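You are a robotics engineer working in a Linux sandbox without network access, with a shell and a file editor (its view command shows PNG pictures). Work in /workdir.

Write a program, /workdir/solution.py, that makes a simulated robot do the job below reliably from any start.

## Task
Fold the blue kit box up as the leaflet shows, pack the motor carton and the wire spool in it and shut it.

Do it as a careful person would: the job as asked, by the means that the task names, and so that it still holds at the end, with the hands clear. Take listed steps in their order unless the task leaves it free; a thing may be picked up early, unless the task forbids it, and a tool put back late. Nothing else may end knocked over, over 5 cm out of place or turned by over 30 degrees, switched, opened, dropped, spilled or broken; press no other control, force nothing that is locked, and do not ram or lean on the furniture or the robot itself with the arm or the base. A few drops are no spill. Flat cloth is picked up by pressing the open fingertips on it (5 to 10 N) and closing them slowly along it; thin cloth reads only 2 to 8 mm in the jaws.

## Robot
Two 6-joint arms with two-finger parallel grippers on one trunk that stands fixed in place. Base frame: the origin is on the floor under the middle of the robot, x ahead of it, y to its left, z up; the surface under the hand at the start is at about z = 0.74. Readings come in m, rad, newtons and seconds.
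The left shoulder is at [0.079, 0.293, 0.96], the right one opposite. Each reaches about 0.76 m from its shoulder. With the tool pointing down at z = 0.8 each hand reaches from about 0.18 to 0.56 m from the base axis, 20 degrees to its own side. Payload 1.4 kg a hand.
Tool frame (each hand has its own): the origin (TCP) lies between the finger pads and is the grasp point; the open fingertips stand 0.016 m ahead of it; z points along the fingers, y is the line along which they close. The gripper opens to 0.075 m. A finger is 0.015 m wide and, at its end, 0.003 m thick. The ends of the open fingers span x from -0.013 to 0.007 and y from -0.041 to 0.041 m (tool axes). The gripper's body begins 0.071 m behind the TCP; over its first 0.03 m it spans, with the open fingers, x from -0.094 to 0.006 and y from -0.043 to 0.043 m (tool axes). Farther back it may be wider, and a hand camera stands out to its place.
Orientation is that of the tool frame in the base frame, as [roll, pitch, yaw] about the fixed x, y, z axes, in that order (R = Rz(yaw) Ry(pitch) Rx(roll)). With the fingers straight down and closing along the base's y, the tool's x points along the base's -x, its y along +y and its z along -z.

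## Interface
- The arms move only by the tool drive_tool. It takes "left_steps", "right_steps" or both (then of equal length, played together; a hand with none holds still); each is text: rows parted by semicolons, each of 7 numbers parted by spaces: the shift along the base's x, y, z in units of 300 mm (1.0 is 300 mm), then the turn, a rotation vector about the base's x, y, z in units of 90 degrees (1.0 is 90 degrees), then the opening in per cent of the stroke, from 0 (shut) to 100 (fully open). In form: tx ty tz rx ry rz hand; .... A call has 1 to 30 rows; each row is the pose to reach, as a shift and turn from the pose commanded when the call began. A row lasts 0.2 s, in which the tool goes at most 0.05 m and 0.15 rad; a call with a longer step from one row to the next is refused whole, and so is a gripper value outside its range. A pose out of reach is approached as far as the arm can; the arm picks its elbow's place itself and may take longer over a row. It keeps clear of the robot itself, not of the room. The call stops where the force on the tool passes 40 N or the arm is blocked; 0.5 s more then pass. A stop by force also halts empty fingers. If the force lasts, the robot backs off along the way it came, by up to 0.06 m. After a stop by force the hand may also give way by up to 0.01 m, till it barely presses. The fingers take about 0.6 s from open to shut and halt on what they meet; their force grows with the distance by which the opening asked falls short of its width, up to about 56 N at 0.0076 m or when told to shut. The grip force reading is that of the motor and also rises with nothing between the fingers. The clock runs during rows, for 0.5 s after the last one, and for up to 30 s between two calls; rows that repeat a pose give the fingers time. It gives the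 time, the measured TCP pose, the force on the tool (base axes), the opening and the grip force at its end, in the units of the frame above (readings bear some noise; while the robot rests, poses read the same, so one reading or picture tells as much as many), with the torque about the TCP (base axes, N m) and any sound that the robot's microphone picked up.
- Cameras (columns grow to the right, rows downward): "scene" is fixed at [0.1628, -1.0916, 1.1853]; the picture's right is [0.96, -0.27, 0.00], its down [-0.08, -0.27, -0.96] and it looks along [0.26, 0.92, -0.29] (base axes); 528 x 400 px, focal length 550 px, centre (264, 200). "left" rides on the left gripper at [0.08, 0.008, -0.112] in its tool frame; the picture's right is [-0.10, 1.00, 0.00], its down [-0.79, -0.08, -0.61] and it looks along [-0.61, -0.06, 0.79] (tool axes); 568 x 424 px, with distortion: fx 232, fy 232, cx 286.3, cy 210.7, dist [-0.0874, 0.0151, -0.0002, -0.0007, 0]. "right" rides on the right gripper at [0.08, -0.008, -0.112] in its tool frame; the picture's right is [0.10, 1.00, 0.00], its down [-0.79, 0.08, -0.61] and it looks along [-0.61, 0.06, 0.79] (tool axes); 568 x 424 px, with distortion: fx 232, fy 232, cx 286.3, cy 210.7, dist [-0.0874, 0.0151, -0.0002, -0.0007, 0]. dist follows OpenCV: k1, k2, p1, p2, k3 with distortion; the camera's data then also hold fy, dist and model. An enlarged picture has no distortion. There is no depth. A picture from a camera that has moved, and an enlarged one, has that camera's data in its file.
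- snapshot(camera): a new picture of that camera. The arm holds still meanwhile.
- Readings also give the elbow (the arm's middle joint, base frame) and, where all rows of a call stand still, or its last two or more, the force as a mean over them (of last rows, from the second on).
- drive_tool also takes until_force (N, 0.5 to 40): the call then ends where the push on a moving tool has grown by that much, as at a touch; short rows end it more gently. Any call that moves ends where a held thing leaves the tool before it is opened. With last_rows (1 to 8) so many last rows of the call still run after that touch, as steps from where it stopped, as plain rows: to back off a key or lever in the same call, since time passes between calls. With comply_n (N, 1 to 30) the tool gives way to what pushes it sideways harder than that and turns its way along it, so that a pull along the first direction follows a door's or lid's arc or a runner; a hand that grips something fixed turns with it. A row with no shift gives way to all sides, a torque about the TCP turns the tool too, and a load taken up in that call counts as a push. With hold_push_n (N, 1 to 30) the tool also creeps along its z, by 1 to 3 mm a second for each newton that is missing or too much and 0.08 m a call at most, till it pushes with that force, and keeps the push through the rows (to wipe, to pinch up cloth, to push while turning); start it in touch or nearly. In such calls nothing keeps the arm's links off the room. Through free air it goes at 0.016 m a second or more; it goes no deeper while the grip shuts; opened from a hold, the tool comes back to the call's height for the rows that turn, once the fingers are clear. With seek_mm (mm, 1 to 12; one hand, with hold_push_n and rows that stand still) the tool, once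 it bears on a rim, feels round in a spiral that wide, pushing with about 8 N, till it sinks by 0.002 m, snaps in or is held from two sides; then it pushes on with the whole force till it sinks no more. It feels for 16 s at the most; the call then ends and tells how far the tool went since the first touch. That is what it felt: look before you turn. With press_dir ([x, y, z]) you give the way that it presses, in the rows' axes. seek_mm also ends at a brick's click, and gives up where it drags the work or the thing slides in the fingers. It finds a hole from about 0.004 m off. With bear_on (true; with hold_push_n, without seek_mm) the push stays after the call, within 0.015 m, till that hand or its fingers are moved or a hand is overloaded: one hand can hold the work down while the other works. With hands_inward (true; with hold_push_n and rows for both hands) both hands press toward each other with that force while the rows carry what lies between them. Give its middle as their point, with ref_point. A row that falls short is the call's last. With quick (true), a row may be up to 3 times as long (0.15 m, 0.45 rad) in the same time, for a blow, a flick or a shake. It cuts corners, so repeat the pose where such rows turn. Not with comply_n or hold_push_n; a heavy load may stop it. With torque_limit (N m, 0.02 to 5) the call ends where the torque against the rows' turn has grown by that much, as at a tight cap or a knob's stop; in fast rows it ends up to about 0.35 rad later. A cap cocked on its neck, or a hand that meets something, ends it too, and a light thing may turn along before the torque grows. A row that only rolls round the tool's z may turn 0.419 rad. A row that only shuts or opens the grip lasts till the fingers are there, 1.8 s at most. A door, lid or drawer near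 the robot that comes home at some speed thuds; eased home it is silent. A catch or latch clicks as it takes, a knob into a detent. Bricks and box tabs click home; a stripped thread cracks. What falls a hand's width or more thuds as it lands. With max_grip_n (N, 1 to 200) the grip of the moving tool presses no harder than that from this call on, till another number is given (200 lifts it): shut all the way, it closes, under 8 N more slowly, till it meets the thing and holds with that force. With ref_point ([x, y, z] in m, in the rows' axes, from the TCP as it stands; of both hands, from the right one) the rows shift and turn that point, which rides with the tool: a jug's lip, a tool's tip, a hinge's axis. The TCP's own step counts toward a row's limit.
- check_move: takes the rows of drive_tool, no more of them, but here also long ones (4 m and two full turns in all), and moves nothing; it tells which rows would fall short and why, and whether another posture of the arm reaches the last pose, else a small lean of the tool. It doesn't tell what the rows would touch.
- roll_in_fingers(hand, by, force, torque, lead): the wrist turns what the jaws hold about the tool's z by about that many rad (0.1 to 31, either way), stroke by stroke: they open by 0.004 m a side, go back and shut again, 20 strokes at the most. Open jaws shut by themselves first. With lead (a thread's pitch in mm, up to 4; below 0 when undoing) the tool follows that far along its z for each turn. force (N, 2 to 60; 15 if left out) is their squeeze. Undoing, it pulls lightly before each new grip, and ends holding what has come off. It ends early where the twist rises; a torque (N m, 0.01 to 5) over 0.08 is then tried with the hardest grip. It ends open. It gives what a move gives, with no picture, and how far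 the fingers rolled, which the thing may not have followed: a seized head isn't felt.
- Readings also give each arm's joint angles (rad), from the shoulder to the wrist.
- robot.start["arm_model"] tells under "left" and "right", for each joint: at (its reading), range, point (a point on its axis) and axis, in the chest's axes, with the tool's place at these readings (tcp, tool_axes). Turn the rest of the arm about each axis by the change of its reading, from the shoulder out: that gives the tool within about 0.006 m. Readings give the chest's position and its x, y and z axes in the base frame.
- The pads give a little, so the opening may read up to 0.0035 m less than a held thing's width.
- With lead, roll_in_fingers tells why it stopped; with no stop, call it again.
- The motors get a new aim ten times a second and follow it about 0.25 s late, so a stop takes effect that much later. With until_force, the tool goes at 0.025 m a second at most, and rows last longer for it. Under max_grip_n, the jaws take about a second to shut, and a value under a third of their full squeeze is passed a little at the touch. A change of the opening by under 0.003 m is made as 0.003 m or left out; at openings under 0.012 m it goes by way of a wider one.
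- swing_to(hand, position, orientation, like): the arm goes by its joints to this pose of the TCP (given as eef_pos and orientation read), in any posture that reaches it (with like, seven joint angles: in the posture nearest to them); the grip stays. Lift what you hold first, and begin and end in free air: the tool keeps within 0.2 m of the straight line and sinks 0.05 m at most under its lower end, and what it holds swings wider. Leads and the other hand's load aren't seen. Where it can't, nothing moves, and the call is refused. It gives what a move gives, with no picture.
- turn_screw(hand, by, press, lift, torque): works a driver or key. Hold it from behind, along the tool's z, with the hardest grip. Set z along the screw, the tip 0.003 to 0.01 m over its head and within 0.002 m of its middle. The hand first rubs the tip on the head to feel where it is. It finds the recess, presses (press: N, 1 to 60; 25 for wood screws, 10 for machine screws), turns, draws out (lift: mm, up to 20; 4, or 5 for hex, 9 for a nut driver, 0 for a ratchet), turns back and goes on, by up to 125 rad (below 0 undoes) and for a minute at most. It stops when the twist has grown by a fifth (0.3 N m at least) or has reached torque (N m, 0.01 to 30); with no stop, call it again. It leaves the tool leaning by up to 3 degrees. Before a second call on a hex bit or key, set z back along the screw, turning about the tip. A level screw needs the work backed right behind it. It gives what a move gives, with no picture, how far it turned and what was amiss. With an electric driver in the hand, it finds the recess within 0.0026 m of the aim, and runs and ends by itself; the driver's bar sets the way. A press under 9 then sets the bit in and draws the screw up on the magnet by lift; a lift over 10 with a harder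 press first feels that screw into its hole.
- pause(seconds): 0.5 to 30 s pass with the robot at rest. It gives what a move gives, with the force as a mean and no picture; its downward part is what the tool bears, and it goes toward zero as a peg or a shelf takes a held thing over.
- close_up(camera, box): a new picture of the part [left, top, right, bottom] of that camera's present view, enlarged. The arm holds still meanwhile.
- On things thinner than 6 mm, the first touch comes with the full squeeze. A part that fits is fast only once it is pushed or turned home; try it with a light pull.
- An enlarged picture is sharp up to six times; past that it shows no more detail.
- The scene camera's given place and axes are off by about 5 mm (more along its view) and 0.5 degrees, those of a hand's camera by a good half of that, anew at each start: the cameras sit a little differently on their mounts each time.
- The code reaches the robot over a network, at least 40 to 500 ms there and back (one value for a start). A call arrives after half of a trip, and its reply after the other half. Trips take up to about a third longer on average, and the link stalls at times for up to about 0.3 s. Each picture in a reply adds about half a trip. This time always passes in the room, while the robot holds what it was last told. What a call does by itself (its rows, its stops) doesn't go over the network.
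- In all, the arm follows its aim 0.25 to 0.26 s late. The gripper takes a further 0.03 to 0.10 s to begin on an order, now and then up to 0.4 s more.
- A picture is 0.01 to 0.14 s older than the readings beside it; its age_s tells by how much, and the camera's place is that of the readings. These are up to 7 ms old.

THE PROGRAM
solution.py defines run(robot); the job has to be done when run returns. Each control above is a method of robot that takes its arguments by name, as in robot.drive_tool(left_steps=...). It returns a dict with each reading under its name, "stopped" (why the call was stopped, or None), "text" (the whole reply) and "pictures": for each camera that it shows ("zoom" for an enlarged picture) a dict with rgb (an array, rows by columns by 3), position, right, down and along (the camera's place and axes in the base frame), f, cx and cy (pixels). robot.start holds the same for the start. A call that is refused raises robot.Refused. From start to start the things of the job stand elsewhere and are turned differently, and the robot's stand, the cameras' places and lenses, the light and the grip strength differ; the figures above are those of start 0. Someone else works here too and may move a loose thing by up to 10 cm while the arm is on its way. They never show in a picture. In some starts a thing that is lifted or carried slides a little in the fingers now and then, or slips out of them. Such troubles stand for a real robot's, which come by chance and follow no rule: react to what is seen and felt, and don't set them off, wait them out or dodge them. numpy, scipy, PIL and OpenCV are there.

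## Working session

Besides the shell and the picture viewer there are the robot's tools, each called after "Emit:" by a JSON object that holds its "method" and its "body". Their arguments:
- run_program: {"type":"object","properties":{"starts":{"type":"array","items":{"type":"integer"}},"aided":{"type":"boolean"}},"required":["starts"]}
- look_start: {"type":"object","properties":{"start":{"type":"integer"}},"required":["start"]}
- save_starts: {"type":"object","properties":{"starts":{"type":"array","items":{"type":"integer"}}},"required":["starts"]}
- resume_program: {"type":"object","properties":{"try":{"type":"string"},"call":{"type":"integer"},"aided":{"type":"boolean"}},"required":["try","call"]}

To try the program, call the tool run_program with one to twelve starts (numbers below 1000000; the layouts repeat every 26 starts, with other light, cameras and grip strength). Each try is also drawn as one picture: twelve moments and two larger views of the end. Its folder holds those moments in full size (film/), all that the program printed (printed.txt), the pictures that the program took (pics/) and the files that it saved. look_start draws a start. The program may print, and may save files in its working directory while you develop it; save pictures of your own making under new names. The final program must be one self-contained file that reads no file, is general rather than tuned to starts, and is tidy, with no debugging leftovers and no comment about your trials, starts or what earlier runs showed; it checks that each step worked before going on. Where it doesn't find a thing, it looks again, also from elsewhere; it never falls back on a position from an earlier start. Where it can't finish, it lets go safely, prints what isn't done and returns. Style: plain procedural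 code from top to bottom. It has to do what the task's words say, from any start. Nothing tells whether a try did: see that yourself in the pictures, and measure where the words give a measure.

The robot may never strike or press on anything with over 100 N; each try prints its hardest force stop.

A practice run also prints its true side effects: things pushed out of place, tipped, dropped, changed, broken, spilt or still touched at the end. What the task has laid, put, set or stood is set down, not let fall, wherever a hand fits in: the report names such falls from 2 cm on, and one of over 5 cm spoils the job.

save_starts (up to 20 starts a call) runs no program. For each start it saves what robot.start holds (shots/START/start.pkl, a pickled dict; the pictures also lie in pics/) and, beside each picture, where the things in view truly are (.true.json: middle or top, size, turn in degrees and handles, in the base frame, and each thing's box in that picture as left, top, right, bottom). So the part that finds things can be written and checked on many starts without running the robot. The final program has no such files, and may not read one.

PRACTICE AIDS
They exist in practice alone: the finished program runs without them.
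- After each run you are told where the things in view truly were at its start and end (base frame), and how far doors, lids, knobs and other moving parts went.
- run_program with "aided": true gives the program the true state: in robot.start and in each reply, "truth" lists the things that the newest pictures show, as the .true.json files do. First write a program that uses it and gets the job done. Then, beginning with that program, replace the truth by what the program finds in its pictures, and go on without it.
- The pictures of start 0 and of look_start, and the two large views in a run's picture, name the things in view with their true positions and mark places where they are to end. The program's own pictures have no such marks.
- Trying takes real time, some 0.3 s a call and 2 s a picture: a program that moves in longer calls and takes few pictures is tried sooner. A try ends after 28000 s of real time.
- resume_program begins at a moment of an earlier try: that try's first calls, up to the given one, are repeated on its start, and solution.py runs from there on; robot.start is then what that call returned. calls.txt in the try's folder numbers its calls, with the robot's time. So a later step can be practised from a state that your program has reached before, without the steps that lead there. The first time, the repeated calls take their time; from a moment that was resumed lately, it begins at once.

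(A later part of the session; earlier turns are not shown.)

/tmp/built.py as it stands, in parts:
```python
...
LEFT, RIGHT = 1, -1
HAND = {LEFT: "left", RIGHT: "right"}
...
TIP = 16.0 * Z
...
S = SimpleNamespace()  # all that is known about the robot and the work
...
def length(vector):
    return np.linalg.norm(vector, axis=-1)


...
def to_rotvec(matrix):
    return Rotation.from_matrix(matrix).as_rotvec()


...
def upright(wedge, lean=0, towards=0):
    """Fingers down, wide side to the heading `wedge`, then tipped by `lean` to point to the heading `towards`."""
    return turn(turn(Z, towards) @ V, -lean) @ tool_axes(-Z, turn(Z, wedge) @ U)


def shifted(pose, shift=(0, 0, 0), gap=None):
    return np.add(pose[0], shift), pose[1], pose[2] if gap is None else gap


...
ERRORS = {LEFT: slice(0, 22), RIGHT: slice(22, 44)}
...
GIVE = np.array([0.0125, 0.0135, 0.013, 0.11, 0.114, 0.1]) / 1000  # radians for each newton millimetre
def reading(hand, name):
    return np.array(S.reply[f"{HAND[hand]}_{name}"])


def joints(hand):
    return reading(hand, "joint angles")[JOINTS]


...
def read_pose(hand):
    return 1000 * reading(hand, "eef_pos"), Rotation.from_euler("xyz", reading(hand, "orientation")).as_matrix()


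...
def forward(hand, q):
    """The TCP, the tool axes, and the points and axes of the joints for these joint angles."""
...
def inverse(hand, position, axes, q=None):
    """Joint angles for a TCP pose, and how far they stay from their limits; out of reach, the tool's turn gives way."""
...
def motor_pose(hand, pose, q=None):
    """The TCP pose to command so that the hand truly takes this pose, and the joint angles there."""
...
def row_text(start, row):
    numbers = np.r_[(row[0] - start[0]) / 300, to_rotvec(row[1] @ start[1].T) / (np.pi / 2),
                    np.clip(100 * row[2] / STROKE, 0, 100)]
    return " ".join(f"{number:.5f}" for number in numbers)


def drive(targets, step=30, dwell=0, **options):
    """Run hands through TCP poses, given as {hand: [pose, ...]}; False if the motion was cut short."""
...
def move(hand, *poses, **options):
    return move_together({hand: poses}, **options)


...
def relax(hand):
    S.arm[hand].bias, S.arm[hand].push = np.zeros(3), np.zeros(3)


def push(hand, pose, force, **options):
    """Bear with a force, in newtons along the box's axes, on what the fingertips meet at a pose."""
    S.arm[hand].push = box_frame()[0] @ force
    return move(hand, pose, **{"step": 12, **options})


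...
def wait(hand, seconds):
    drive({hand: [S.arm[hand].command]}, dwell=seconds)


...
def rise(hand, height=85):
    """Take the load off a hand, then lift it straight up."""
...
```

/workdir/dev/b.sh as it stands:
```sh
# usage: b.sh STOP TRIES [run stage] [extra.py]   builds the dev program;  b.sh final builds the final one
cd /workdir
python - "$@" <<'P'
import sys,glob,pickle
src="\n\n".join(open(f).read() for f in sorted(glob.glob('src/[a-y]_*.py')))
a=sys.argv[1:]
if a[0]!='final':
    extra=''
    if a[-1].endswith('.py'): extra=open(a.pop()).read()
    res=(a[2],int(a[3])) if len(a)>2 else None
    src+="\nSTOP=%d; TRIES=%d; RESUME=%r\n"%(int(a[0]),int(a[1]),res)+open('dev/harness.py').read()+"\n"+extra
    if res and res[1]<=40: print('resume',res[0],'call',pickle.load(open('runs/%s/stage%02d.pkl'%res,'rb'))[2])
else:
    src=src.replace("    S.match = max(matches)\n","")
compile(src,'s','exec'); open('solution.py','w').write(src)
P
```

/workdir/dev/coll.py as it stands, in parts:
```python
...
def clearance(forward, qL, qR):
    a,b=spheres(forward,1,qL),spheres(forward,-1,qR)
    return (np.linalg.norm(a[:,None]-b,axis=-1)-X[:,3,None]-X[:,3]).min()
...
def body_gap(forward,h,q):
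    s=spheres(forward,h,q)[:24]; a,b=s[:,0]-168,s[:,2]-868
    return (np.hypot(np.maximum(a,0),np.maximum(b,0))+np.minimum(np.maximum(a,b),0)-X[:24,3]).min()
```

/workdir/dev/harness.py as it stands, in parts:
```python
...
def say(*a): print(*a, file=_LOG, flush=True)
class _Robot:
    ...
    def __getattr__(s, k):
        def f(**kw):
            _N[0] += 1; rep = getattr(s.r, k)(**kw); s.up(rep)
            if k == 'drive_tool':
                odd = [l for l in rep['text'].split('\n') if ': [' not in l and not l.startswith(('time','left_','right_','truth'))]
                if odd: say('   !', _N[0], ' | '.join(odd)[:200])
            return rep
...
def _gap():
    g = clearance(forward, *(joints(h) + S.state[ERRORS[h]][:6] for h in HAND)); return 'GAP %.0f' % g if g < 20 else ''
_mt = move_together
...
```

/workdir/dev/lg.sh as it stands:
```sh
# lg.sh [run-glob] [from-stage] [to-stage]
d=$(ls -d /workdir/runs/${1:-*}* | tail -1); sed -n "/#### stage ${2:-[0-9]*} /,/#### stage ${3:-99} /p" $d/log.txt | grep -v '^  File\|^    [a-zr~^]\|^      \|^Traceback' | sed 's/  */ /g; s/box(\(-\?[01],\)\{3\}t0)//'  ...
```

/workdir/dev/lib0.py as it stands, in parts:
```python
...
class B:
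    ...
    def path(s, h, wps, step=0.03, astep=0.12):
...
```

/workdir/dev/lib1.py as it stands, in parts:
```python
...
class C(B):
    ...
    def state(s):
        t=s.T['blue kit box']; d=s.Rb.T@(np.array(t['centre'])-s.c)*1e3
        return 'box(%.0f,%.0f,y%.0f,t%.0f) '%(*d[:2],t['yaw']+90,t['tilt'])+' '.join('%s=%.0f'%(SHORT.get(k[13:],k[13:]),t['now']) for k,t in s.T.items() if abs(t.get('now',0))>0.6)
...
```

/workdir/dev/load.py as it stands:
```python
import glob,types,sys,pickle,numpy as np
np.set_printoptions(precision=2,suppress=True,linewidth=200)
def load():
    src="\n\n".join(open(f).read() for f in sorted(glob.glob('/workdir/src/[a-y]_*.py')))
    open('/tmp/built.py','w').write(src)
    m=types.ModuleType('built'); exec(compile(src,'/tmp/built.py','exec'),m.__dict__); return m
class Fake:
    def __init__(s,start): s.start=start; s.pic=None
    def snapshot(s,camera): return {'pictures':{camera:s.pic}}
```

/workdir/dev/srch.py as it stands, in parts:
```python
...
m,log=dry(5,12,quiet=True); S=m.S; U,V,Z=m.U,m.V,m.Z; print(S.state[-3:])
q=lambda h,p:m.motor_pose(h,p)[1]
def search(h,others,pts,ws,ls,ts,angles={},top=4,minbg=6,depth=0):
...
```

```bash
cd /workdir; python - <<'E'
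p='dev/harness.py'; s=open(p).read()
s=s.replace("g = clearance(forward, *(joints(h) + S.state[ERRORS[h]][:6] for h in HAND));","g = clearance(forward, joints(LEFT), joints(RIGHT));")
s=s.replace("if ': [' not in l and not l.startswith(('time','left_','right_','truth'))]","if ': [' not in l and not l.startswith(('time','left_','right_','truth','stops so far'))] + ([rep['stopped'][:90]] if rep['stopped'] and 'stopped in' not in rep['text'] else [])")
open(p,'w').write(s)
E
cat > /tmp/s1.py <<'E'
import sys; sys.path.insert(0,'dev')
from srch import *
m.S.state[-3:]=405,-20,88
for kl in (0,8,15):
  kp=(np.array([-72.5,-38,16.]),m.upright(-90,kl,90),9); qk=q(-1,kp); print('keeper',kl,qk,m.inverse(-1,*m.motor_pose(-1,kp)[0][:2])[1])
  res=[]
  for w,l,t in itertools.product(range(120,271,15),(20,25,30,35,40),range(-180,-74,15)):
    p=(np.array([-67,72,50.]),m.upright(w,l,t),0); qq=q(1,p); P,R,pts,ax=m.forward(1,qq)
    dq=m.GIVE*(np.cross(ax,P+R@m.TIP-pts)@(-28*Z)); lag=np.linalg.norm(m.forward(1,qq+dq)[0]-P)
    x=p[1][:,0]; tilt=np.degrees(np.arctan2(x[2],abs(x[0])))*np.sign(x[0])
    res.append((round(clearance(m.forward,qq,qk)),round(clearance(m.forward,qq+dq,qk)),w,l,t,round(body_gap(m.forward,1,qq)),round(np.abs(dq).max(),2),round(lag),round(tilt),round(abs(x[0]),2),round(np.min([qq+dq-S.arm[1].limits[0],S.arm[1].limits[1]-qq-dq]),2)))
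  for l in (20,25,30,35,40): print([tuple(map(float,r)) for r in sorted(res)[::-1] if r[3]==l and r[5]>35 and r[-1]>0][:2])
E
python /tmp/s1.py
```

```text
[405. -20.  88.]
keeper 0 [0.45 0.98 1.22 0.94 1.56 0.48] 0.572653229157391
[(20.0, 6.0, 195.0, 20.0, -120.0, 77.0, 0.17, 136.0, -14.0, 0.94, 0.82), (16.0, -12.0, 195.0, 20.0, -150.0, 85.0, 0.17, 142.0, -20.0, 0.92, 0.84)]
[(25.0, -2.0, 195.0, 25.0, -150.0, 82.0, 0.23, 159.0, -25.0, 0.89, 0.93), (24.0, 25.0, 195.0, 25.0, -120.0, 70.0, 0.18, 150.0, -18.0, 0.93, 0.91)]
[(31.0, 26.0, 195.0, 30.0, -135.0, 73.0, 0.28, 175.0, -26.0, 0.88, 1.03), (30.0, 37.0, 195.0, 30.0, -120.0, 65.0, 0.23, 164.0, -21.0, 0.92, 1.0)]
[(37.0, 52.0, 195.0, 35.0, -120.0, 60.0, 0.29, 178.0, -24.0, 0.9, 1.09), (35.0, 49.0, 180.0, 35.0, -150.0, 71.0, 0.37, 199.0, -30.0, 0.86, 0.97)]
[(38.0, 69.0, 195.0, 40.0, -120.0, 57.0, 0.33, 190.0, -27.0, 0.88, 0.99), (37.0, 75.0, 195.0, 40.0, -105.0, 45.0, 0.28, 167.0, -19.0, 0.94, 1.11)]
keeper 8 [0.43 1.14 0.93 1.19 1.5  0.46] 0.3217945785501672
[(23.0, 68.0, 120.0, 20.0, -150.0, 38.0, 0.28, 178.0, 0.0, 0.5, 0.48), (19.0, 54.0, 120.0, 20.0, -165.0, 43.0, 0.27, 175.0, -10.0, 0.48, 0.45)]
[(28.0, 85.0, 120.0, 25.0, -150.0, 36.0, 0.35, 196.0, 0.0, 0.5, 0.49), (21.0, 72.0, 135.0, 25.0, -150.0, 37.0, 0.31, 186.0, -9.0, 0.69, 0.75)]
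[(27.0, 76.0, 150.0, 30.0, -150.0, 41.0, 0.35, 196.0, -17.0, 0.81, 1.0), (25.0, 62.0, 165.0, 30.0, -150.0, 55.0, 0.33, 188.0, -22.0, 0.88, 1.04)]
[(35.0, 94.0, 150.0, 35.0, -150.0, 38.0, 0.41, 213.0, -20.0, 0.79, 0.89), (35.0, 88.0, 165.0, 35.0, -90.0, 36.0, 0.37, 151.0, 9.0, 0.97, 0.91)]
[(48.0, 108.0, 165.0, 40.0, -135.0, 36.0, 0.42, 213.0, -20.0, 0.88, 0.85), (38.0, 100.0, 165.0, 40.0, -150.0, 47.0, 0.45, 222.0, -29.0, 0.82, 0.82)]
keeper 15 [0.41 1.37 0.52 1.49 1.45 0.43] 0.021293621133218178
[(14.0, 8.0, 270.0, 20.0, -165.0, 69.0, 0.2, 147.0, 80.0, 0.02, 0.84), (10.0, 16.0, 270.0, 20.0, -150.0, 55.0, 0.18, 152.0, 81.0, 0.03, 0.86)]
[(18.0, 18.0, 255.0, 25.0, -165.0, 61.0, 0.19, 155.0, -45.0, 0.21, 0.92), (14.0, 105.0, 120.0, 25.0, -150.0, 36.0, 0.35, 196.0, 0.0, 0.5, 0.49)]
[(29.0, 105.0, 120.0, 30.0, -165.0, 41.0, 0.4, 209.0, -16.0, 0.47, 0.47), (19.0, 82.0, 120.0, 30.0, -180.0, 49.0, 0.35, 195.0, -30.0, 0.43, 0.43)]
[(43.0, 122.0, 120.0, 35.0, -165.0, 40.0, 0.45, 226.0, -18.0, 0.45, 0.49), (34.0, 98.0, 120.0, 35.0, -180.0, 49.0, 0.39, 209.0, -35.0, 0.41, 0.45)]
[(54.0, 139.0, 120.0, 40.0, -165.0, 39.0, 0.51, 241.0, -21.0, 0.44, 0.51), (46.0, 125.0, 135.0, 40.0, -165.0, 40.0, 0.48, 232.0, -28.0, 0.59, 0.76)]
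```

```bash
cd /workdir; cat > dev/x2.py <<'E'
def lagsay(h):
    c = S.arm[h].command; q = joints(h); p, R = read_pose(h)
    say('   lag', c[0] - p, '%.0f' % length(c[0] - p), np.degrees(to_rotvec(c[1] @ R.T)), 'dq', 100 * (inverse(h, *c[:2], q)[0] - q))
def exp():
    pose = np.array([55, 0, 3.]), upright(-80, 45, -165), 0
    relax(LEFT)
    for f in (15, 20, 23, 26, 29, 32):
        ok = push(LEFT, pose, (0, 0, -f), dwell=2); lagsay(LEFT)
        if not ok: break
    rise(LEFT); lagsay(LEFT)
    c = S.arm[LEFT].command
    S.reply = S.robot.swing_to(hand='left', position=list(c[0] / 1e3), orientation=list(Rotation.from_matrix(c[1]).as_euler('xyz')))
    say(S.reply['text'][:300], S.reply['time']); lagsay(LEFT)
    move(LEFT, shifted(pose, 50 * Z)); lagsay(LEFT)
    move(LEFT, shifted(pose, 80 * Z)); lagsay(LEFT)
    move(LEFT, shifted(pose, 8 * Z)); lagsay(LEFT)
    push(LEFT, pose, (0, 0, -20)); lagsay(LEFT)
    for i in range(2):
        drive({LEFT: [S.arm[LEFT].command]}, dwell=5, hold_push_n=30, press_dir=[0, 0, -1]); say(S.reply['text'][:400]); lagsay(LEFT); say(reading(LEFT, 'force'))
    wait(LEFT, 1); say(reading(LEFT, 'force'))
    return True
E
sh dev/b.sh 14 1 070_start14 318 dev/x2.py
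```

```text
(no output)
```

Emit:
{"method": "resume_program", "body": {"try": "070_start14", "call": 318, "aided": true}}

```text
start 14: the program ran to its end; ended at 578 s after 15 calls; force stops 0; side effects: kit box is still touched; kit box front is still touched; kit box inner is still touched; picture: runs/074_start14/film.png
truly, at the start (base frame, m): blue kit box middle [0.386, -0.01, 0.741], turned -99.0 degrees; motor carton middle [0.458, 0.267, 0.754], turned 42.0 degrees; blue kit box inside top [0.388, -0.01, 0.743], turned -99.0 degrees; wire spool middle [0.478, -0.206, 0.753], turned -111.0 degrees; blue kit box left front ear middle [0.304, 0.112, 0.741], turned to -0.0 degrees (shut 90.0, open 0.0); blue kit box left side middle [0.403, 0.097, 0.741], turned to 0.0 degrees (shut 90.0, open 0.0); blue kit box left back ear middle [0.499, 0.081, 0.741], turned to 0.0 degrees (shut 90.0, open 0.0); blue kit box front wall middle [0.289, 0.005, 0.741], turned to -0.0 degrees (shut 90.0, open 0.0); blue kit box wall top middle [0.264, 0.009, 0.741], turned to -0.0 degrees (shut 90.0, open 0.0); blue kit box inner wall middle [0.24, 0.013, 0.741], turned to -0.0 degrees (shut 90.0, open 0.0); blue kit box back wall middle [0.483, -0.026, 0.741], turned to -0.0 degrees (shut 90.0, open 0.0); blue kit box left lid wing middle [0.593, 0.056, 0.741], turned to 0.0 degrees (shut 90.0, open 0.0); blue kit box right front ear middle [0.27, -0.101, 0.741], turned to -0.0 degrees (shut 90.0, open 0.0); blue kit box right side middle [0.369, -0.117, 0.741], turned to 0.0 degrees (shut 90.0, open 0.0); blue kit box lid middle [0.575, -0.04, 0.741], turned to 0.0 degrees (shut 90.0, open 0.0); blue kit box right back ear middle [0.465, -0.132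, 0.741], turned to 0.0 degrees (shut 90.0, open 0.0)
truly, at the end (base frame, m): blue kit box middle [0.413, -0.013, 0.741], turned -1.0 degrees; motor carton middle [0.448, 0.401, 0.754], turned 13.0 degrees; blue kit box inside top [0.413, -0.012, 0.743], turned -1.0 degrees; wire spool middle [0.451, -0.372, 0.753], turned -133.0 degrees; blue kit box right front ear middle [0.47, -0.088, 0.763], turned to 90.0 degrees (shut 90.0, open 0.0); blue kit box back wall middle [0.415, 0.085, 0.741], turned to 0.2 degrees (shut 90.0, open 0.0); blue kit box inner wall middle [0.411, -0.083, 0.767], turned to 120.8 degrees (shut 90.0, open 0.0); blue kit box front wall middle [0.411, -0.09, 0.763], turned to 90.6 degrees (shut 90.0, open 0.0); blue kit box wall top middle [0.411, -0.086, 0.786], turned to 56.2 degrees (shut 90.0, open 0.0); blue kit box left back ear middle [0.325, 0.086, 0.763], turned to -10.2 degrees (shut 90.0, open 0.0); blue kit box right side middle [0.499, -0.015, 0.763], turned to 89.8 degrees (shut 90.0, open 0.0); blue kit box left front ear middle [0.352, -0.085, 0.763], turned to 90.0 degrees (shut 90.0, open 0.0); blue kit box right back ear middle [0.504, 0.082, 0.763], turned to -3.8 degrees (shut 90.0, open 0.0); blue kit box left side middle [0.326, -0.011, 0.763], turned to 89.9 degrees (shut 90.0, open 0.0); blue kit box lid middle [0.418, 0.178, 0.742], turned to -0.1 degrees (shut 90.0, open 0.0); blue kit box left lid wing middle [0.32, 0.183, 0.742], turned to 1.1 degrees (shut 90.0, open 0.0)
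truly, parts that move: blue kit box left front ear turns from 90 (shut) to 0 (open) degrees: -0 at the start, -0 to 90 on the way, 90 at the end; blue kit box left side turns from 90 (shut) to 0 (open) degrees: 0 at the start, 0 to 90 on the way, 89.9 at the end; blue kit box left back ear turns from 90 (shut) to 0 (open) degrees: 0 at the start, -10.3 to 0 on the way, -10.2 at the end; blue kit box front wall turns from 90 (shut) to 0 (open) degrees: -0 at the start, -0 to 90.6 on the way, 90.6 at the end; blue kit box wall top turns from 90 (shut) to 0 (open) degrees: -0 at the start, -0 to 56.2 on the way, 56.2 at the end; blue kit box inner wall turns from 90 (shut) to 0 (open) degrees: -0 at the start, -0 to 121.3 on the way, 120.8 at the end; blue kit box back wall turns from 90 (shut) to 0 (open) degrees: -0 at the start, -0 to 0.3 on the way, 0.2 at the end; blue kit box left lid wing turns from 90 (shut) to 0 (open) degrees: 0 at the start, 0 to 1.1 on the way, 1.1 at the end
end 14 calls 333 retries []
```

```bash
cd /workdir; sh dev/lg.sh
```

```text
#### stage 13 exp call 318 time 533.4 real 0
 319 l 55 0 3 > 53 -7 0 F-1,-1,15 g0 box(-0,-2,1,t0) in=121 
 lag [-42.8 43.4 -59.4] 85 [15. 7.5 1.6] dq [-0.3 6.2 5.6 11.9 20.5 -5.7]
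 320 l 55 0 3 > 54 -5 -2 F-0,0,22 g0 box(-0,-2,1,t0) 
 lag [-55.5 57.5 -74.3] 109 [18.8 9.3 1.5] dq [-0.6 9.1 6.5 13.8 25.3 -7.2]
 321 l 55 0 3 > 54 -4 -3 F1,1,24 g0 box(-0,-2,1,t0) 
 lag [-64.2 66.9 -83.2] 125 [21.2 10.6 1.2] dq [-0.8 10.9 7.3 15.1 28.4 -8.2]
 322 l 55 0 3 > 56 -3 -7 F-0,1,28 g0 box(-0,-2,1,t0) 
 lag [-72.7 75.4 -88.3] 137 [23.4 11.6 0.8] dq [-1. 12.2 7.9 16.4 31.3 -9.1]
 323 l 55 0 3 > 56 -3 -8 F-1,3,30 g0 box(-0,-2,1,t0) 
 lag [-82.9 84.9 -95.2] 152 [26.2 12.8 0.5] dq [-0.8 13.6 8.8 18.1 35.2 -9.9]
 324 l 55 0 3 > 57 -3 -8 F1,1,34 g0 box(-0,-2,1,t0) 
 lag [ -92.8 95.7 -102.2] 168 [28.7 13.5 -0.7] dq [ -1.2 15.2 10.1 18.1 38.6 -11.8]
 325 l 57 -3 85 > 59 1 75 F-0,-0,-1 g0 box(-0,-2,1,t0) 
 lag [ 4.1 -1.6 9.7] 11 [-1.7 -0.8 -0.5] dq [-0.9 -1. -1.1 0. -2.8 -0.6]
time: 557.8
left_eef_pos: [0.4118, 0.0571, 0.8328]
left_orientation: [-2.405, 0.005, -2.944]
left_force: [-2.1, -0.3, 1.7]
left_wrist_torque: [0.08, 0.03, 0.09]
left_finger_gap: 0.0
left_grasp_force: 40.7
left_joint angles: [0.323, 0.581, 0.0, 1.902, 0.23, 0.951, 0.658]
left_elbow: [0.216, 0.2481, 1 557.8
 lag [ 2.7 -0.3 3.7] 5 [-0.3 -0.7 -0.1] dq [-0.2 -0.5 -0.5 0. -0.2 -0.3]
 327 l 55 0 53 > 53 0 54 F0,1,1 g0 box(-0,-2,1,t0) top=56 
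 lag [-0.6 0.5 -1.4] 2 [-0.3 0. -0.3] dq [-0.2 0.5 0.2 -0.5 -0.8 -0.4]
 328 l 55 0 83 > 54 3 80 F-0,1,-2 g0 box(-0,-2,1,t0) 
 lag [2.5 0.9 2.9] 4 [-0.5 -0.4 -0. ] dq [-0.6 -0.2 -0.6 0.2 -0.8 -0.5]
 329 l 55 0 11 > 54 1 15 F-0,0,2 g0 box(-0,-2,1,t0) 
 lag [ 1.2 1.1 -3.8] 4 [-0.2 0.3 -0. ] dq [-0.5 1.7 -0.7 -0.4 -0.8 -0.2]
 330 l 55 0 3 > 61 7 -0 F2,3,27 g0 box(-0,-2,1,t0) 
 lag [-44.2 49.8 -77.2] 102 [16.8 6.8 0.9] dq [-0.3 12.3 4.5 6.8 23.7 -6.4]
time: 570.0
left_eef_pos: [0.4038, 0.0625, 0.7475]
left_orientation: [-2.365, -0.044, -2.96]
left_force: [-4.8, 5.9, 29.8]
left_mean force: [-4.31, 5.36, 29.45]
left_wrist_torque: [-0.07, -0.14, 0.01]
left_finger_gap: 0.0
left_grasp_force: 41.0
left_joint angles: [0.298, 0.827, 0.0, 1.939, -0.019, 0.88, 0.641]
left_elbow: [0.2649, 0.2371, 1.1389]
right_eef_pos: [0.445, -0.0824, 0.7722]
right_orien
 lag [-42.3 49.7 -72.8] 98 [19.2 5.1 0.8] dq [ 1.1 9. 5.7 7.5 28.9 -6.8]
[-4.8 5.9 29.8]
time: 576.0
left_eef_pos: [0.404, 0.0623, 0.7474]
left_orientation: [-2.358, -0.045, -2.96]
left_force: [-4.6, 6.5, 31.0]
left_mean force: [-4.34, 6.16, 30.65]
left_wrist_torque: [-0.08, -0.15, 0.0]
left_finger_gap: 0.0
left_grasp_force: 40.3
left_joint angles: [0.297, 0.831, 0.0, 1.939, -0.024, 0.874, 0.641]
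left_elbow: [0.2658, 0.237, 1.1379]
right_eef_pos: [0.4451, -0.0826, 0.7721]
right_orient
 lag [-42.5 49.9 -72.7] 98 [19.6 5.1 0.7] dq [ 1.2 8.6 5.7 8. 29.5 -6.8]
[-4.6 6.5 31. ]
[-4. 6.4 30.1]
#### end 14 call 333 time 577.9 real 31
```

```bash
cd /workdir; cat > /tmp/s1.py <<'E'
import sys; sys.path.insert(0,'dev')
from srch import *
for place in ((405,-20,88),(405,-20,78),(405,-20,98)):
 m.S.state[-3:]=place
 for kl in (0,5):
  kp=(np.array([-72.5,-40,16.]),m.upright(-90,kl,90),9); qk=q(-1,kp); print(place,'keeper',kl,'%.2f'%m.inverse(-1,*m.motor_pose(-1,kp)[0][:2])[1])
  res=[]
  for w,l,t in itertools.product(range(150,221,15),(35,40,45,50),range(-150,-74,15)):
    p=(np.array([-67,74,50.]),m.upright(w,l,t),0); qq=q(1,p); P,R,pts,ax=m.forward(1,qq)
    dq=m.GIVE*(np.cross(ax,P+R@m.TIP-pts)@(-32*Z))
    x=p[1][:,0]; tilt=np.degrees(np.arctan2(x[2],abs(x[0])))*np.sign(x[0])
    res.append((round(min(clearance(m.forward,qq,qk),clearance(m.forward,qq+dq,qk))),w,l,t,round(body_gap(m.forward,1,qq)),round(body_gap(m.forward,1,qq+dq)),round(100*np.abs(dq).max()),round(tilt)))
  print([tuple(map(int,r)) for r in sorted(res)[::-1] if min(r[4:6])>25 and r[6]<39][:5])
E
python /tmp/s1.py
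```

```text
[405. -20.  88.]
(405, -20, 88) keeper 0 0.57
[]
(405, -20, 88) keeper 5 0.41
[]
(405, -20, 78) keeper 0 0.63
[]
(405, -20, 78) keeper 5 0.51
[]
(405, -20, 98) keeper 0 0.49
[]
(405, -20, 98) keeper 5 0.30
[]
```

```bash
cd /workdir; cat > /tmp/s2.py <<'E'
import sys; sys.path.insert(0,'dev')
from load import *
from coll import *
m=load(); S=m.S; np.set_printoptions(precision=1)
for run,a,b in (('072',323,332),('073',323,337)):
  f=open(glob.glob('runs/%s*/calls.pkl'%run)[0],'rb')
  while True:
    try: n,k=pickle.load(f)
    except EOFError: break
    if a<=n<=b:
        vars(S).update(pickle.loads(k)); q={h:m.joints(h) for h in (1,-1)}; c={h:m.inverse(h,*S.arm[h].command[:2],q[h])[0] for h in q}
        print(run,n,'gap read %.0f cmd %.0f body read %.0f cmd %.0f dq %.2f'%(clearance(m.forward,q[1],q[-1]),clearance(m.forward,c[1],c[-1]),body_gap(m.forward,1,q[1]),body_gap(m.forward,1,c[1]),np.abs(c[1]-q[1]).max()))
print(np.degrees(S.state[:6]),S.state[12:15],np.degrees(S.state[22:28]),S.state[34:37])
E
python /tmp/s2.py; grep -n "^327" runs/073_start14/calls.txt | cut -c1-300
```

```text
072 323 gap read -1 cmd 2 body read 40 cmd 42 dq 0.07
072 324 gap read -1 cmd 5 body read 43 cmd 45 dq 0.08
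072 325 gap read -1 cmd 5 body read 43 cmd 45 dq 0.08
072 326 gap read 0 cmd 3 body read 41 cmd 38 dq 0.07
072 327 gap read 1 cmd 25 body read 40 cmd 27 dq 0.10
072 328 gap read 2 cmd 44 body read 40 cmd 15 dq 0.17
072 329 gap read 3 cmd 49 body read 39 cmd 3 dq 0.24
072 330 gap read 4 cmd 48 body read 38 cmd -6 dq 0.29
072 331 gap read 6 cmd 53 body read 38 cmd -16 dq 0.34
072 332 gap read 9 cmd 61 body read 37 cmd -26 dq 0.39
073 323 gap read 24 cmd 19 body read 31 cmd 48 dq 0.10
073 324 gap read 23 cmd 22 body read 32 cmd 51 dq 0.10
073 325 gap read 22 cmd 22 body read 35 cmd 51 dq 0.10
073 326 gap read 23 cmd 24 body read 35 cmd 41 dq 0.08
073 328 gap read 25 cmd 20 body read 32 cmd 33 dq 0.01
073 328 gap read 25 cmd 20 body read 32 cmd 33 dq 0.01
073 329 gap read 26 cmd 64 body read 31 cmd -6 dq 0.23
073 330 gap read 27 cmd 65 body read 30 cmd -17 dq 0.29
073 331 gap read 29 cmd 64 body read 30 cmd -25 dq 0.32
073 332 gap read 29 cmd 69 body read 30 cmd -25 dq 0.32
073 334 gap read 26 cmd 21 body read 32 cmd 36 dq 0.03
073 334 gap read 26 cmd 21 body read 32 cmd 36 dq 0.03
073 335 gap read 27 cmd 20 body read 32 cmd 36 dq 0.04
073 336 gap read 30 cmd 25 body read 19 cmd 18 dq 0.00
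073 337 gap read 33 cmd 27 body read 17 cmd 17 dq 0.00
[ 0.5  0.1 -0.2 -2.   1.3 -0.3] [-6.8 -0.3  0.6] [-0.3  0.1  0.4  0.6 -0.6  2.6] [ 7.3  0.4 -0.6]
327:327 547.8 s drive_tool
```

```bash
cd /workdir; ls runs/073_start14/film runs/072_start14/pics runs/073_start14/pics; cat dev/x_coll.py | head -50; cat dev/fitcoll.py | head -50
```

```text
runs/072_start14/pics:
372_left.json
372_left.png
383_zoom.json
383_zoom.png

runs/073_start14/film:
00_431s.png
01_454s.png
02_454s.png
03_478s.png
04_505s.png
05_505s.png
06_534s.png
07_534s.png
08_562s.png
09_594s.png
10_594s.png
11_618s.png

runs/073_start14/pics:
297_right.json
297_right.png
299_left.json
299_left.png
304_right.json
304_right.png
326_right.json
326_right.png
328_left.json
328_left.png
333_right.json
333_right.png
369_left.json
369_left.png
390_left.json
390_left.png
def run(robot):
    begin(robot); rng = np.random.default_rng(2); data = []; t0 = time.time()
    def rnd(h):
        while True:
            p = np.array([rng.uniform(300, 480), rng.uniform(-80, 60) if h == RIGHT else 0, rng.uniform(745, 800)])
            R = upright(rng.uniform(-180, 180), rng.uniform(0, 50), rng.uniform(-180, 180))
            if h == LEFT:
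                a = rng.uniform(30, 150); d = np.array([cos(a), sin(a), rng.uniform(-0.1, 0.5)]); d /= length(d)
                p = PR + rng.uniform(-25, 25, 3) * [1, 1, 0.3] + 10 * d; far = p + 270 * d
                if min(inverse(h, x, R)[1] for x in (p, far, (p + far) / 2)) > 0.1: return p, far, R
            elif inverse(h, p, R)[1] > 0.1: return p, R
    def mid(h, R, p):
        q0 = joints(h); q1 = inverse(h, p, R)[0]
        return [forward(h, q0 + (q1 - q0) * t)[:2] for t in (0.33, 0.66, 1)]
    for i in range(3500):
        PR, RR = rnd(RIGHT); p, far, RL = rnd(LEFT)
        L0 = S.arm[LEFT].command; R0 = S.arm[RIGHT].command
        up = np.array([380, 330, 900.])
        ml = mid(LEFT, RL, far); mr = mid(RIGHT, RR, PR)
        rl = [(x, R, 0) for x, R in ml] + [(far, RL, 0)] * 3 + [(p, RL, 0)]
        rr = [(R0[0] + [0, -100, 0], R0[1], 0)] * 3 + [(x, R, 0) for x, R in mr] + [(PR, RR, 0)]
        try: rep = robot.check_move(left_steps=';'.join(row_text(L0, r) for r in rl), right_steps=';'.join(row_text(R0, r) for r in rr))
        except robot.Refused as e: say('refused', e); continue
        data.append((PR, RR, p, far, RL, rep['text']))
        pass
        if time.time() - t0 > 1500: break
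    pickle.dump(data, open('coll.pkl', 'wb')); print(len(data))
import sys,re,pickle,os; sys.path.insert(0,'dev')
from load import *
from scipy.optimize import least_squares, minimize
m=load(); m.begin(Fake(pickle.load(open('shots/14/start.pkl','rb'))))
def frames(h,q):
    tcp,R,pts,ax=m.forward(h,q)
    def fr(o,a,b):
        a=a/np.linalg.norm(a); b=b-a*(a@b); b/=np.linalg.norm(b); return np.c_[a,b,np.cross(a,b),o]
    return np.array([np.c_[R,tcp], fr(pts[4],ax[5],ax[4]), fr(pts[3],ax[4],ax[3]), fr(pts[2],pts[3]-pts[2],ax[2])])
if not os.path.exists('/tmp/rows2.pkl'):
  rows=[]
  for PR,RR,p,far,RL,t in pickle.load(open('runs/062_start14/coll.pkl','rb'))+pickle.load(open('runs/063_start14/coll.pkl','rb')):
    g=re.match(r'left hand would fall short: row 7 \(row 7: the arm would meet the other arm; short by ([\d.]+) m and ([\d.]+) rad',t)
    if not g or 'right hand' in t or float(g[2])>0.01: continue
    s=float(g[1])*1e3
    if s>255: continue
    x=p+(far-p)/270*s
    rows.append([frames(h,m.inverse(h,a,R)[0]) for h,a,R in ((1,x,RL),(-1,PR,RR))])
  pickle.dump(np.array(rows),open('/tmp/rows2.pkl','wb'))
F=pickle.load(open('/tmp/rows2.pkl','rb')); print(F.shape)
init=[(0,0,0,5,15),(0,-15,0,-25,25),(0,-20,20,-70,30),(0,-20,-20,-70,30),(0,-70,20,-80,30),(0,-70,-20,-80,30),(0,-44,0,-110,40),(0,-44,0,-150,40),(0,80,0,-112,30),(0,40,0,-120,25),(0,-45,0,-50,25),(0,80,20,-112,20),(0,80,-20,-112,20),
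 (1,0,0,0,45),(1,0,30,0,40),(1,0,-30,0,40),(1,30,0,0,35),(2,0,0,0,45),(2,0,30,0,35),(2,0,-30,0,35),(2,40,0,-30,35),(2,-40,0,-30,35),(2,0,0,-50,35),(2,0,0,50,35),(3,220,0,0,35),(3,180,0,0,35),(3,140,0,0,35),(3,100,0,0,35),(3,50,0,0,35),(3,0,0,0,45)]
k=np.array([i[0] for i in init]); x0=np.array([i[1:] for i in init],float)
def gaps(x,F):
    P=[np.einsum('nkij,kj->nki',F[:,h][:,k],np.c_[x[:,:3],np.ones(len(x))]) for h in (0,1)]
    d=P[0][:,:,None]-P[1][:,None]; L=np.linalg.norm(d,axis=-1)
    return L-x[:,3,None]-x[None,:,3], d/L[...,None]
if __name__=='__main__':
  tr=F[200:]; x=x0.copy()
  for T in (12,8,5,3,2,1.5):
    def f(v):
        x=v.reshape(-1,4); g,u=gaps(x,tr); mn=g.min((1,2)); w=np.exp(-(g-mn[:,None,None])/T); s=w.sum((1,2)); e=mn-T*np.log(s); w/=s[:,None,None]
        c=np.sqrt(1+(e/2)**2); w*=(e/4/c)[:,None,None]
        G=np.zeros_like(x); G[:,3]=-w.sum((0,2))-w.sum((0,1))
        G[:,:3]=np.einsum('nkij,nki->kj',tr[:,0][:,k][...,:3],(w[...,None]*u).sum(2))-np.einsum('nkij,nki->kj',tr[:,1][:,k][...,:3],(w[...,None]*u).sum(1))
        return c.sum()+0.002*((x-x0)**2).sum(),(G+0.004*(x-x0)).ravel()
    x=minimize(f,x.ravel(),jac=True,method='L-BFGS-B',options=dict(maxiter=120)).x.reshape(-1,4)
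    print(T,np.percentile(gaps(x,F[:200])[0].min((1,2)),[1,10,50,90,99]),flush=True)
  g=gaps(x,F)[0].reshape(len(F),-1).argmin(1); n=np.bincount(np.r_[g//len(k),g%len(k)],minlength=len(k))
  for a,b,c in zip(k,x.round(0),n): print(a,b,c,end='; ')
  pickle.dump((k,x),open('dev/spheres.pkl','wb'))
```

```bash
cd /workdir; cat > dev/x3.py <<'E'
import re, itertools
def probe(h, poses):
    c = S.arm[h].command; q = joints(h); rows = []
    for p in poses:
        t, q = motor_pose(h, p, q); rows.append(t)
    t = S.robot.r.check_move(**{HAND[h] + '_steps': ';'.join(row_text(c, r) for r in rows)})['text']
    g = re.search(r'row (\d+): ([^;]*); short by ([\d.]+) m', t)
    return (int(g[1]), g[2][-10:], float(g[3]) * 1e3) if g else (9, '', 0)
def exp():
    rise(LEFT); out = []
    for w, l, t in itertools.product((150, 165, 180, 195, 210), (30, 40, 50), (-150, -135, -120, -105, -90)):
        p = np.array([-67, 74, 50.]), upright(w, l, t), 0
        pre = [(np.array([30, 120, 150.]), upright(-140, 40, -140), 0), shifted(p, (30, 60, 70)), shifted(p, (0, 30, 20)), p]
        r = []
        for d in ((0, -100, 0), (0, 0, 100), (0, 100, 0)):
            n, why, s = probe(LEFT, pre + [shifted(p, d)]); r.append(round(100 - s) if n >= 5 else -n)
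        qq = motor_pose(LEFT, p)[1]; P, R, pts, ax = forward(LEFT, qq); dq = GIVE * (np.cross(ax, P + R @ TIP - pts) @ (-30 * Z)); x = p[1][:, 0]
        if r[0] > 15: say(w, l, t, r, 'model %.0f dq %.2f tilt %.0f' % (clearance(forward, qq, joints(RIGHT)), np.abs(dq).max(), np.degrees(np.arctan2(x[2], abs(x[0]))) * np.sign(x[0])))
    return True
E
sh dev/b.sh 14 1 070_start14 318 dev/x3.py
```

```text
(no output)
```

Emit:
{"method": "resume_program", "body": {"try": "070_start14", "call": 318, "aided": true}}

```text
start 14: the program ran to its end; ended at 595 s after 226 calls; force stops 0; side effects: kit box front is still touched; kit box inner is still touched; picture: runs/075_start14/film.png
truly, at the start (base frame, m): blue kit box middle [0.386, -0.01, 0.741], turned -99.0 degrees; motor carton middle [0.458, 0.267, 0.754], turned 42.0 degrees; blue kit box inside top [0.388, -0.01, 0.743], turned -99.0 degrees; wire spool middle [0.478, -0.206, 0.753], turned -111.0 degrees; blue kit box left front ear middle [0.304, 0.112, 0.741], turned to -0.0 degrees (shut 90.0, open 0.0); blue kit box left side middle [0.403, 0.097, 0.741], turned to 0.0 degrees (shut 90.0, open 0.0); blue kit box left back ear middle [0.499, 0.081, 0.741], turned to 0.0 degrees (shut 90.0, open 0.0); blue kit box front wall middle [0.289, 0.005, 0.741], turned to -0.0 degrees (shut 90.0, open 0.0); blue kit box wall top middle [0.264, 0.009, 0.741], turned to -0.0 degrees (shut 90.0, open 0.0); blue kit box inner wall middle [0.24, 0.013, 0.741], turned to -0.0 degrees (shut 90.0, open 0.0); blue kit box back wall middle [0.483, -0.026, 0.741], turned to -0.0 degrees (shut 90.0, open 0.0); blue kit box left lid wing middle [0.593, 0.056, 0.741], turned to 0.0 degrees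 (shut 90.0, open 0.0); blue kit box right front ear middle [0.27, -0.101, 0.741], turned to -0.0 degrees (shut 90.0, open 0.0); blue kit box right side middle [0.369, -0.117, 0.741], turned to 0.0 degrees (shut 90.0, open 0.0); blue kit box lid middle [0.575, -0.04, 0.741], turned to 0.0 degrees (shut 90.0, open 0.0); blue kit box right back ear middle [0.465, -0.132, 0.741], turned to 0.0 degrees (shut 90.0, open 0.0)
truly, at the end (base frame, m): blue kit box middle [0.413, -0.013, 0.741], turned -1.0 degrees; motor carton middle [0.448, 0.401, 0.754], turned 13.0 degrees; blue kit box inside top [0.413, -0.011, 0.743], turned -1.0 degrees; wire spool middle [0.451, -0.372, 0.753], turned -133.0 degrees; blue kit box right front ear middle [0.47, -0.087, 0.763], turned to 90.0 degrees (shut 90.0, open 0.0); blue kit box inner wall middle [0.411, -0.082, 0.767], turned to 120.9 degrees (shut 90.0, open 0.0); blue kit box front wall middle [0.411, -0.089, 0.763], turned to 90.6 degrees (shut 90.0, open 0.0); blue kit box wall top middle [0.411, -0.086, 0.786], turned to 56.1 degrees (shut 90.0, open 0.0); blue kit box right side middle [0.499, -0.015, 0.763], turned to 89.8 degrees (shut 90.0, open 0.0); blue kit box back wall middle [0.415, 0.085, 0.742], turned to 0.0 degrees (shut 90.0, open 0.0); blue kit box left front ear middle [0.352, -0.085, 0.763], turned to 90.0 degrees (shut 90.0, open 0.0); blue kit box right back ear middle [0.503, 0.083, 0.763], turned to -3.8 degrees (shut 90.0, open 0.0); blue kit box left back ear middle [0.324, 0.087, 0.763], turned to -10.2 degrees (shut 90.0, open 0.0); blue kit box left side middle [0.326, -0.011, 0.763], turned to 89.9 degrees (shut 90.0, open 0.0); blue kit box lid middle [0.417, 0.178, 0.742], turned to -0.0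 degrees (shut 90.0, open 0.0); blue kit box right lid wing middle [0.516, 0.179, 0.742], turned to 0.5 degrees (shut 90.0, open 0.0)
truly, parts that move: blue kit box left front ear turns from 90 (shut) to 0 (open) degrees: -0 at the start, -0 to 90 on the way, 90 at the end; blue kit box left side turns from 90 (shut) to 0 (open) degrees: 0 at the start, 0 to 90 on the way, 89.9 at the end; blue kit box left back ear turns from 90 (shut) to 0 (open) degrees: 0 at the start, -10.3 to 0 on the way, -10.2 at the end; blue kit box front wall turns from 90 (shut) to 0 (open) degrees: -0 at the start, -0 to 90.6 on the way, 90.6 at the end; blue kit box wall top turns from 90 (shut) to 0 (open) degrees: -0 at the start, -0 to 56.1 on the way, 56.1 at the end; blue kit box inner wall turns from 90 (shut) to 0 (open) degrees: -0 at the start, -0 to 121.3 on the way, 120.9 at the end; blue kit box back wall turns from 90 (shut) to 0 (open) degrees: -0 at the start, -0 to -0 on the way, 0 at the end; blue kit box left lid wing turns from 90 (shut) to 0 (open) degrees: 0 at the start, 0 to 0 on the way, 0 at the end
end 14 calls 319 retries []
```

```bash
cd /workdir; sh dev/lg.sh
```

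```text
#### stage 13 exp call 318 time 533.4 real 0
 319 l 50 -8 85 > 54 -6 76 F-0,0,-2 g0 box(-0,-2,1,t0) in=121 
150 30 -150 [72, 100, 91] model 23 dq 0.35 tilt -17
150 30 -135 [86, 95, 65] model 20 dq 0.33 tilt -9
150 30 -120 [100, 89, 60] model 8 dq 0.27 tilt 0
150 30 -105 [100, 86, 54] model -3 dq 0.32 tilt 8
150 30 -90 [100, 70, 56] model -2 dq 0.37 tilt 16
150 40 -150 [100, 100, 66] model 36 dq 0.48 tilt -23
150 40 -135 [100, 100, 55] model 29 dq 0.45 tilt -11
150 40 -120 [100, 100, 52] model 18 dq 0.37 tilt 0
150 40 -105 [100, 100, 48] model 11 dq 0.37 tilt 11
150 40 -90 [97, 87, 47] model 11 dq 0.44 tilt 20
150 50 -150 [100, 100, 60] model 42 dq 0.60 tilt -28
150 50 -135 [100, 100, 50] model 43 dq 0.56 tilt -14
150 50 -120 [100, 100, 38] model 33 dq 0.45 tilt 0
165 30 -150 [59, 100, 100] model 25 dq 0.32 tilt -22
165 30 -135 [74, 80, 90] model 27 dq 0.31 tilt -15
165 30 -120 [87, 77, 72] model 19 dq 0.25 tilt -8
165 30 -105 [100, 77, 69] model 6 dq 0.30 tilt 0
165 30 -90 [100, 67, 71] model -6 dq 0.35 tilt 8
165 40 -150 [91, 100, 97] model 29 dq 0.46 tilt -29
165 40 -135 [100, 100, 70] model 32 dq 0.43 tilt -20
165 40 -120 [100, 100, 62] model 27 dq 0.35 tilt -10
165 40 -105 [100, 100, 60] model 15 dq 0.35 tilt 0
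165 40 -90 [97, 77, 63] model 7 dq 0.42 tilt 10
165 50 -150 [100, 100, 78] model 26 dq 0.58 tilt -36
165 50 -135 [100, 100, 58] model 40 dq 0.54 tilt -25
165 50 -120 [100, 100, 52] model 36 dq 0.44 tilt -12
165 50 -105 [100, 100, 38] model 29 dq 0.38 tilt 0
165 50 -90 [100, 100, 27] model 23 dq 0.48 tilt 12
180 30 -150 [46, 92, 100] model 16 dq 0.30 tilt -26
180 30 -135 [61, 69, 100] model 23 dq 0.29 tilt -21
180 30 -120 [73, 67, 100] model 30 dq 0.24 tilt -15
180 30 -105 [86, 71, 87] model 18 dq 0.27 tilt -7
180 30 -90 [100, 62, 85] model 5 dq 0.32 tilt 0
180 40 -150 [79, 100, 100] model 12 dq 0.44 tilt -34
180 40 -135 [95, 100, 93] model 28 dq 0.42 tilt -27
180 40 -120 [100, 100, 81] model 37 dq 0.34 tilt -19
180 40 -105 [100, 100, 74] model 24 dq 0.32 tilt -10
180 40 -90 [100, 66, 77] model 11 dq 0.39 tilt 0
180 50 -150 [100, 100, 96] model 16 dq 0.56 tilt -42
180 50 -135 [100, 100, 79] model 25 dq 0.53 tilt -33
180 50 -120 [100, 100, 66] model 33 dq 0.44 tilt -23
180 50 -105 [100, 100, 53] model 32 dq 0.36 tilt -11
180 50 -90 [96, 92, 42] model 25 dq 0.45 tilt 0
195 30 -150 [36, 100, 100] model 12 dq 0.28 tilt -29
195 30 -135 [51, 66, 100] model 15 dq 0.28 tilt -26
195 30 -120 [63, 62, 100] model 22 dq 0.23 tilt -21
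195 30 -105 [75, 67, 100] model 29 dq 0.23 tilt -15
195 30 -90 [97, 50, 100] model 16 dq 0.29 tilt -8
195 40 -150 [70, 100, 100] model 8 dq 0.42 tilt -39
195 40 -135 [87, 100, 92] model 7 dq 0.41 tilt -34
195 40 -120 [100, 92, 79] model 21 dq 0.34 tilt -27
195 40 -105 [100, 83, 78] model 35 dq 0.29 tilt -19
195 40 -90 [100, 60, 88] model 21 dq 0.36 tilt -10
195 50 -150 [96, 100, 100] model 13 dq 0.54 tilt -48
195 50 -135 [100, 100, 85] model 13 dq 0.53 tilt -42
195 50 -120 [100, 100, 71] model 25 dq 0.44 tilt -33
195 50 -105 [100, 100, 58] model 36 dq 0.33 tilt -23
195 50 -90 [95, 82, 52] model 32 dq 0.43 tilt -12
210 30 -150 [28, 94, 94] model 2 dq 0.27 tilt -34
210 30 -135 [41, 78, 82] model 9 dq 0.27 tilt -32
210 30 -120 [50, 58, 80] model 15 dq 0.23 tilt -28
210 30 -105 [64, 66, 97] model 21 dq 0.20 tilt -23
210 30 -90 [84, 41, 100] model 27 dq 0.25 tilt -16
210 40 -150 [62, 100, 89] model 14 dq 0.41 tilt -44
210 40 -135 [79, 100, 73] model 12 dq 0.41 tilt -41
210 40 -120 [86, 85, 61] model 5 dq 0.35 tilt -36
210 40 -105 [100, 75, 50] model 16 dq 0.25 tilt -29
210 40 -90 [100, 56, 52] model 32 dq 0.33 tilt -20
210 50 -150 [92, 100, 84] model 27 dq 0.53 tilt -54
210 50 -135 [100, 100, 66] model 17 dq 0.53 tilt -50
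210 50 -120 [100, 100, 53] model 11 dq 0.45 tilt -43
210 50 -105 [100, 100, 40] model 21 dq 0.31 tilt -34
210 50 -90 [100, 71, 32] model 38 dq 0.40 tilt -24
#### end 14 call 319 time 535.6 real 69
```

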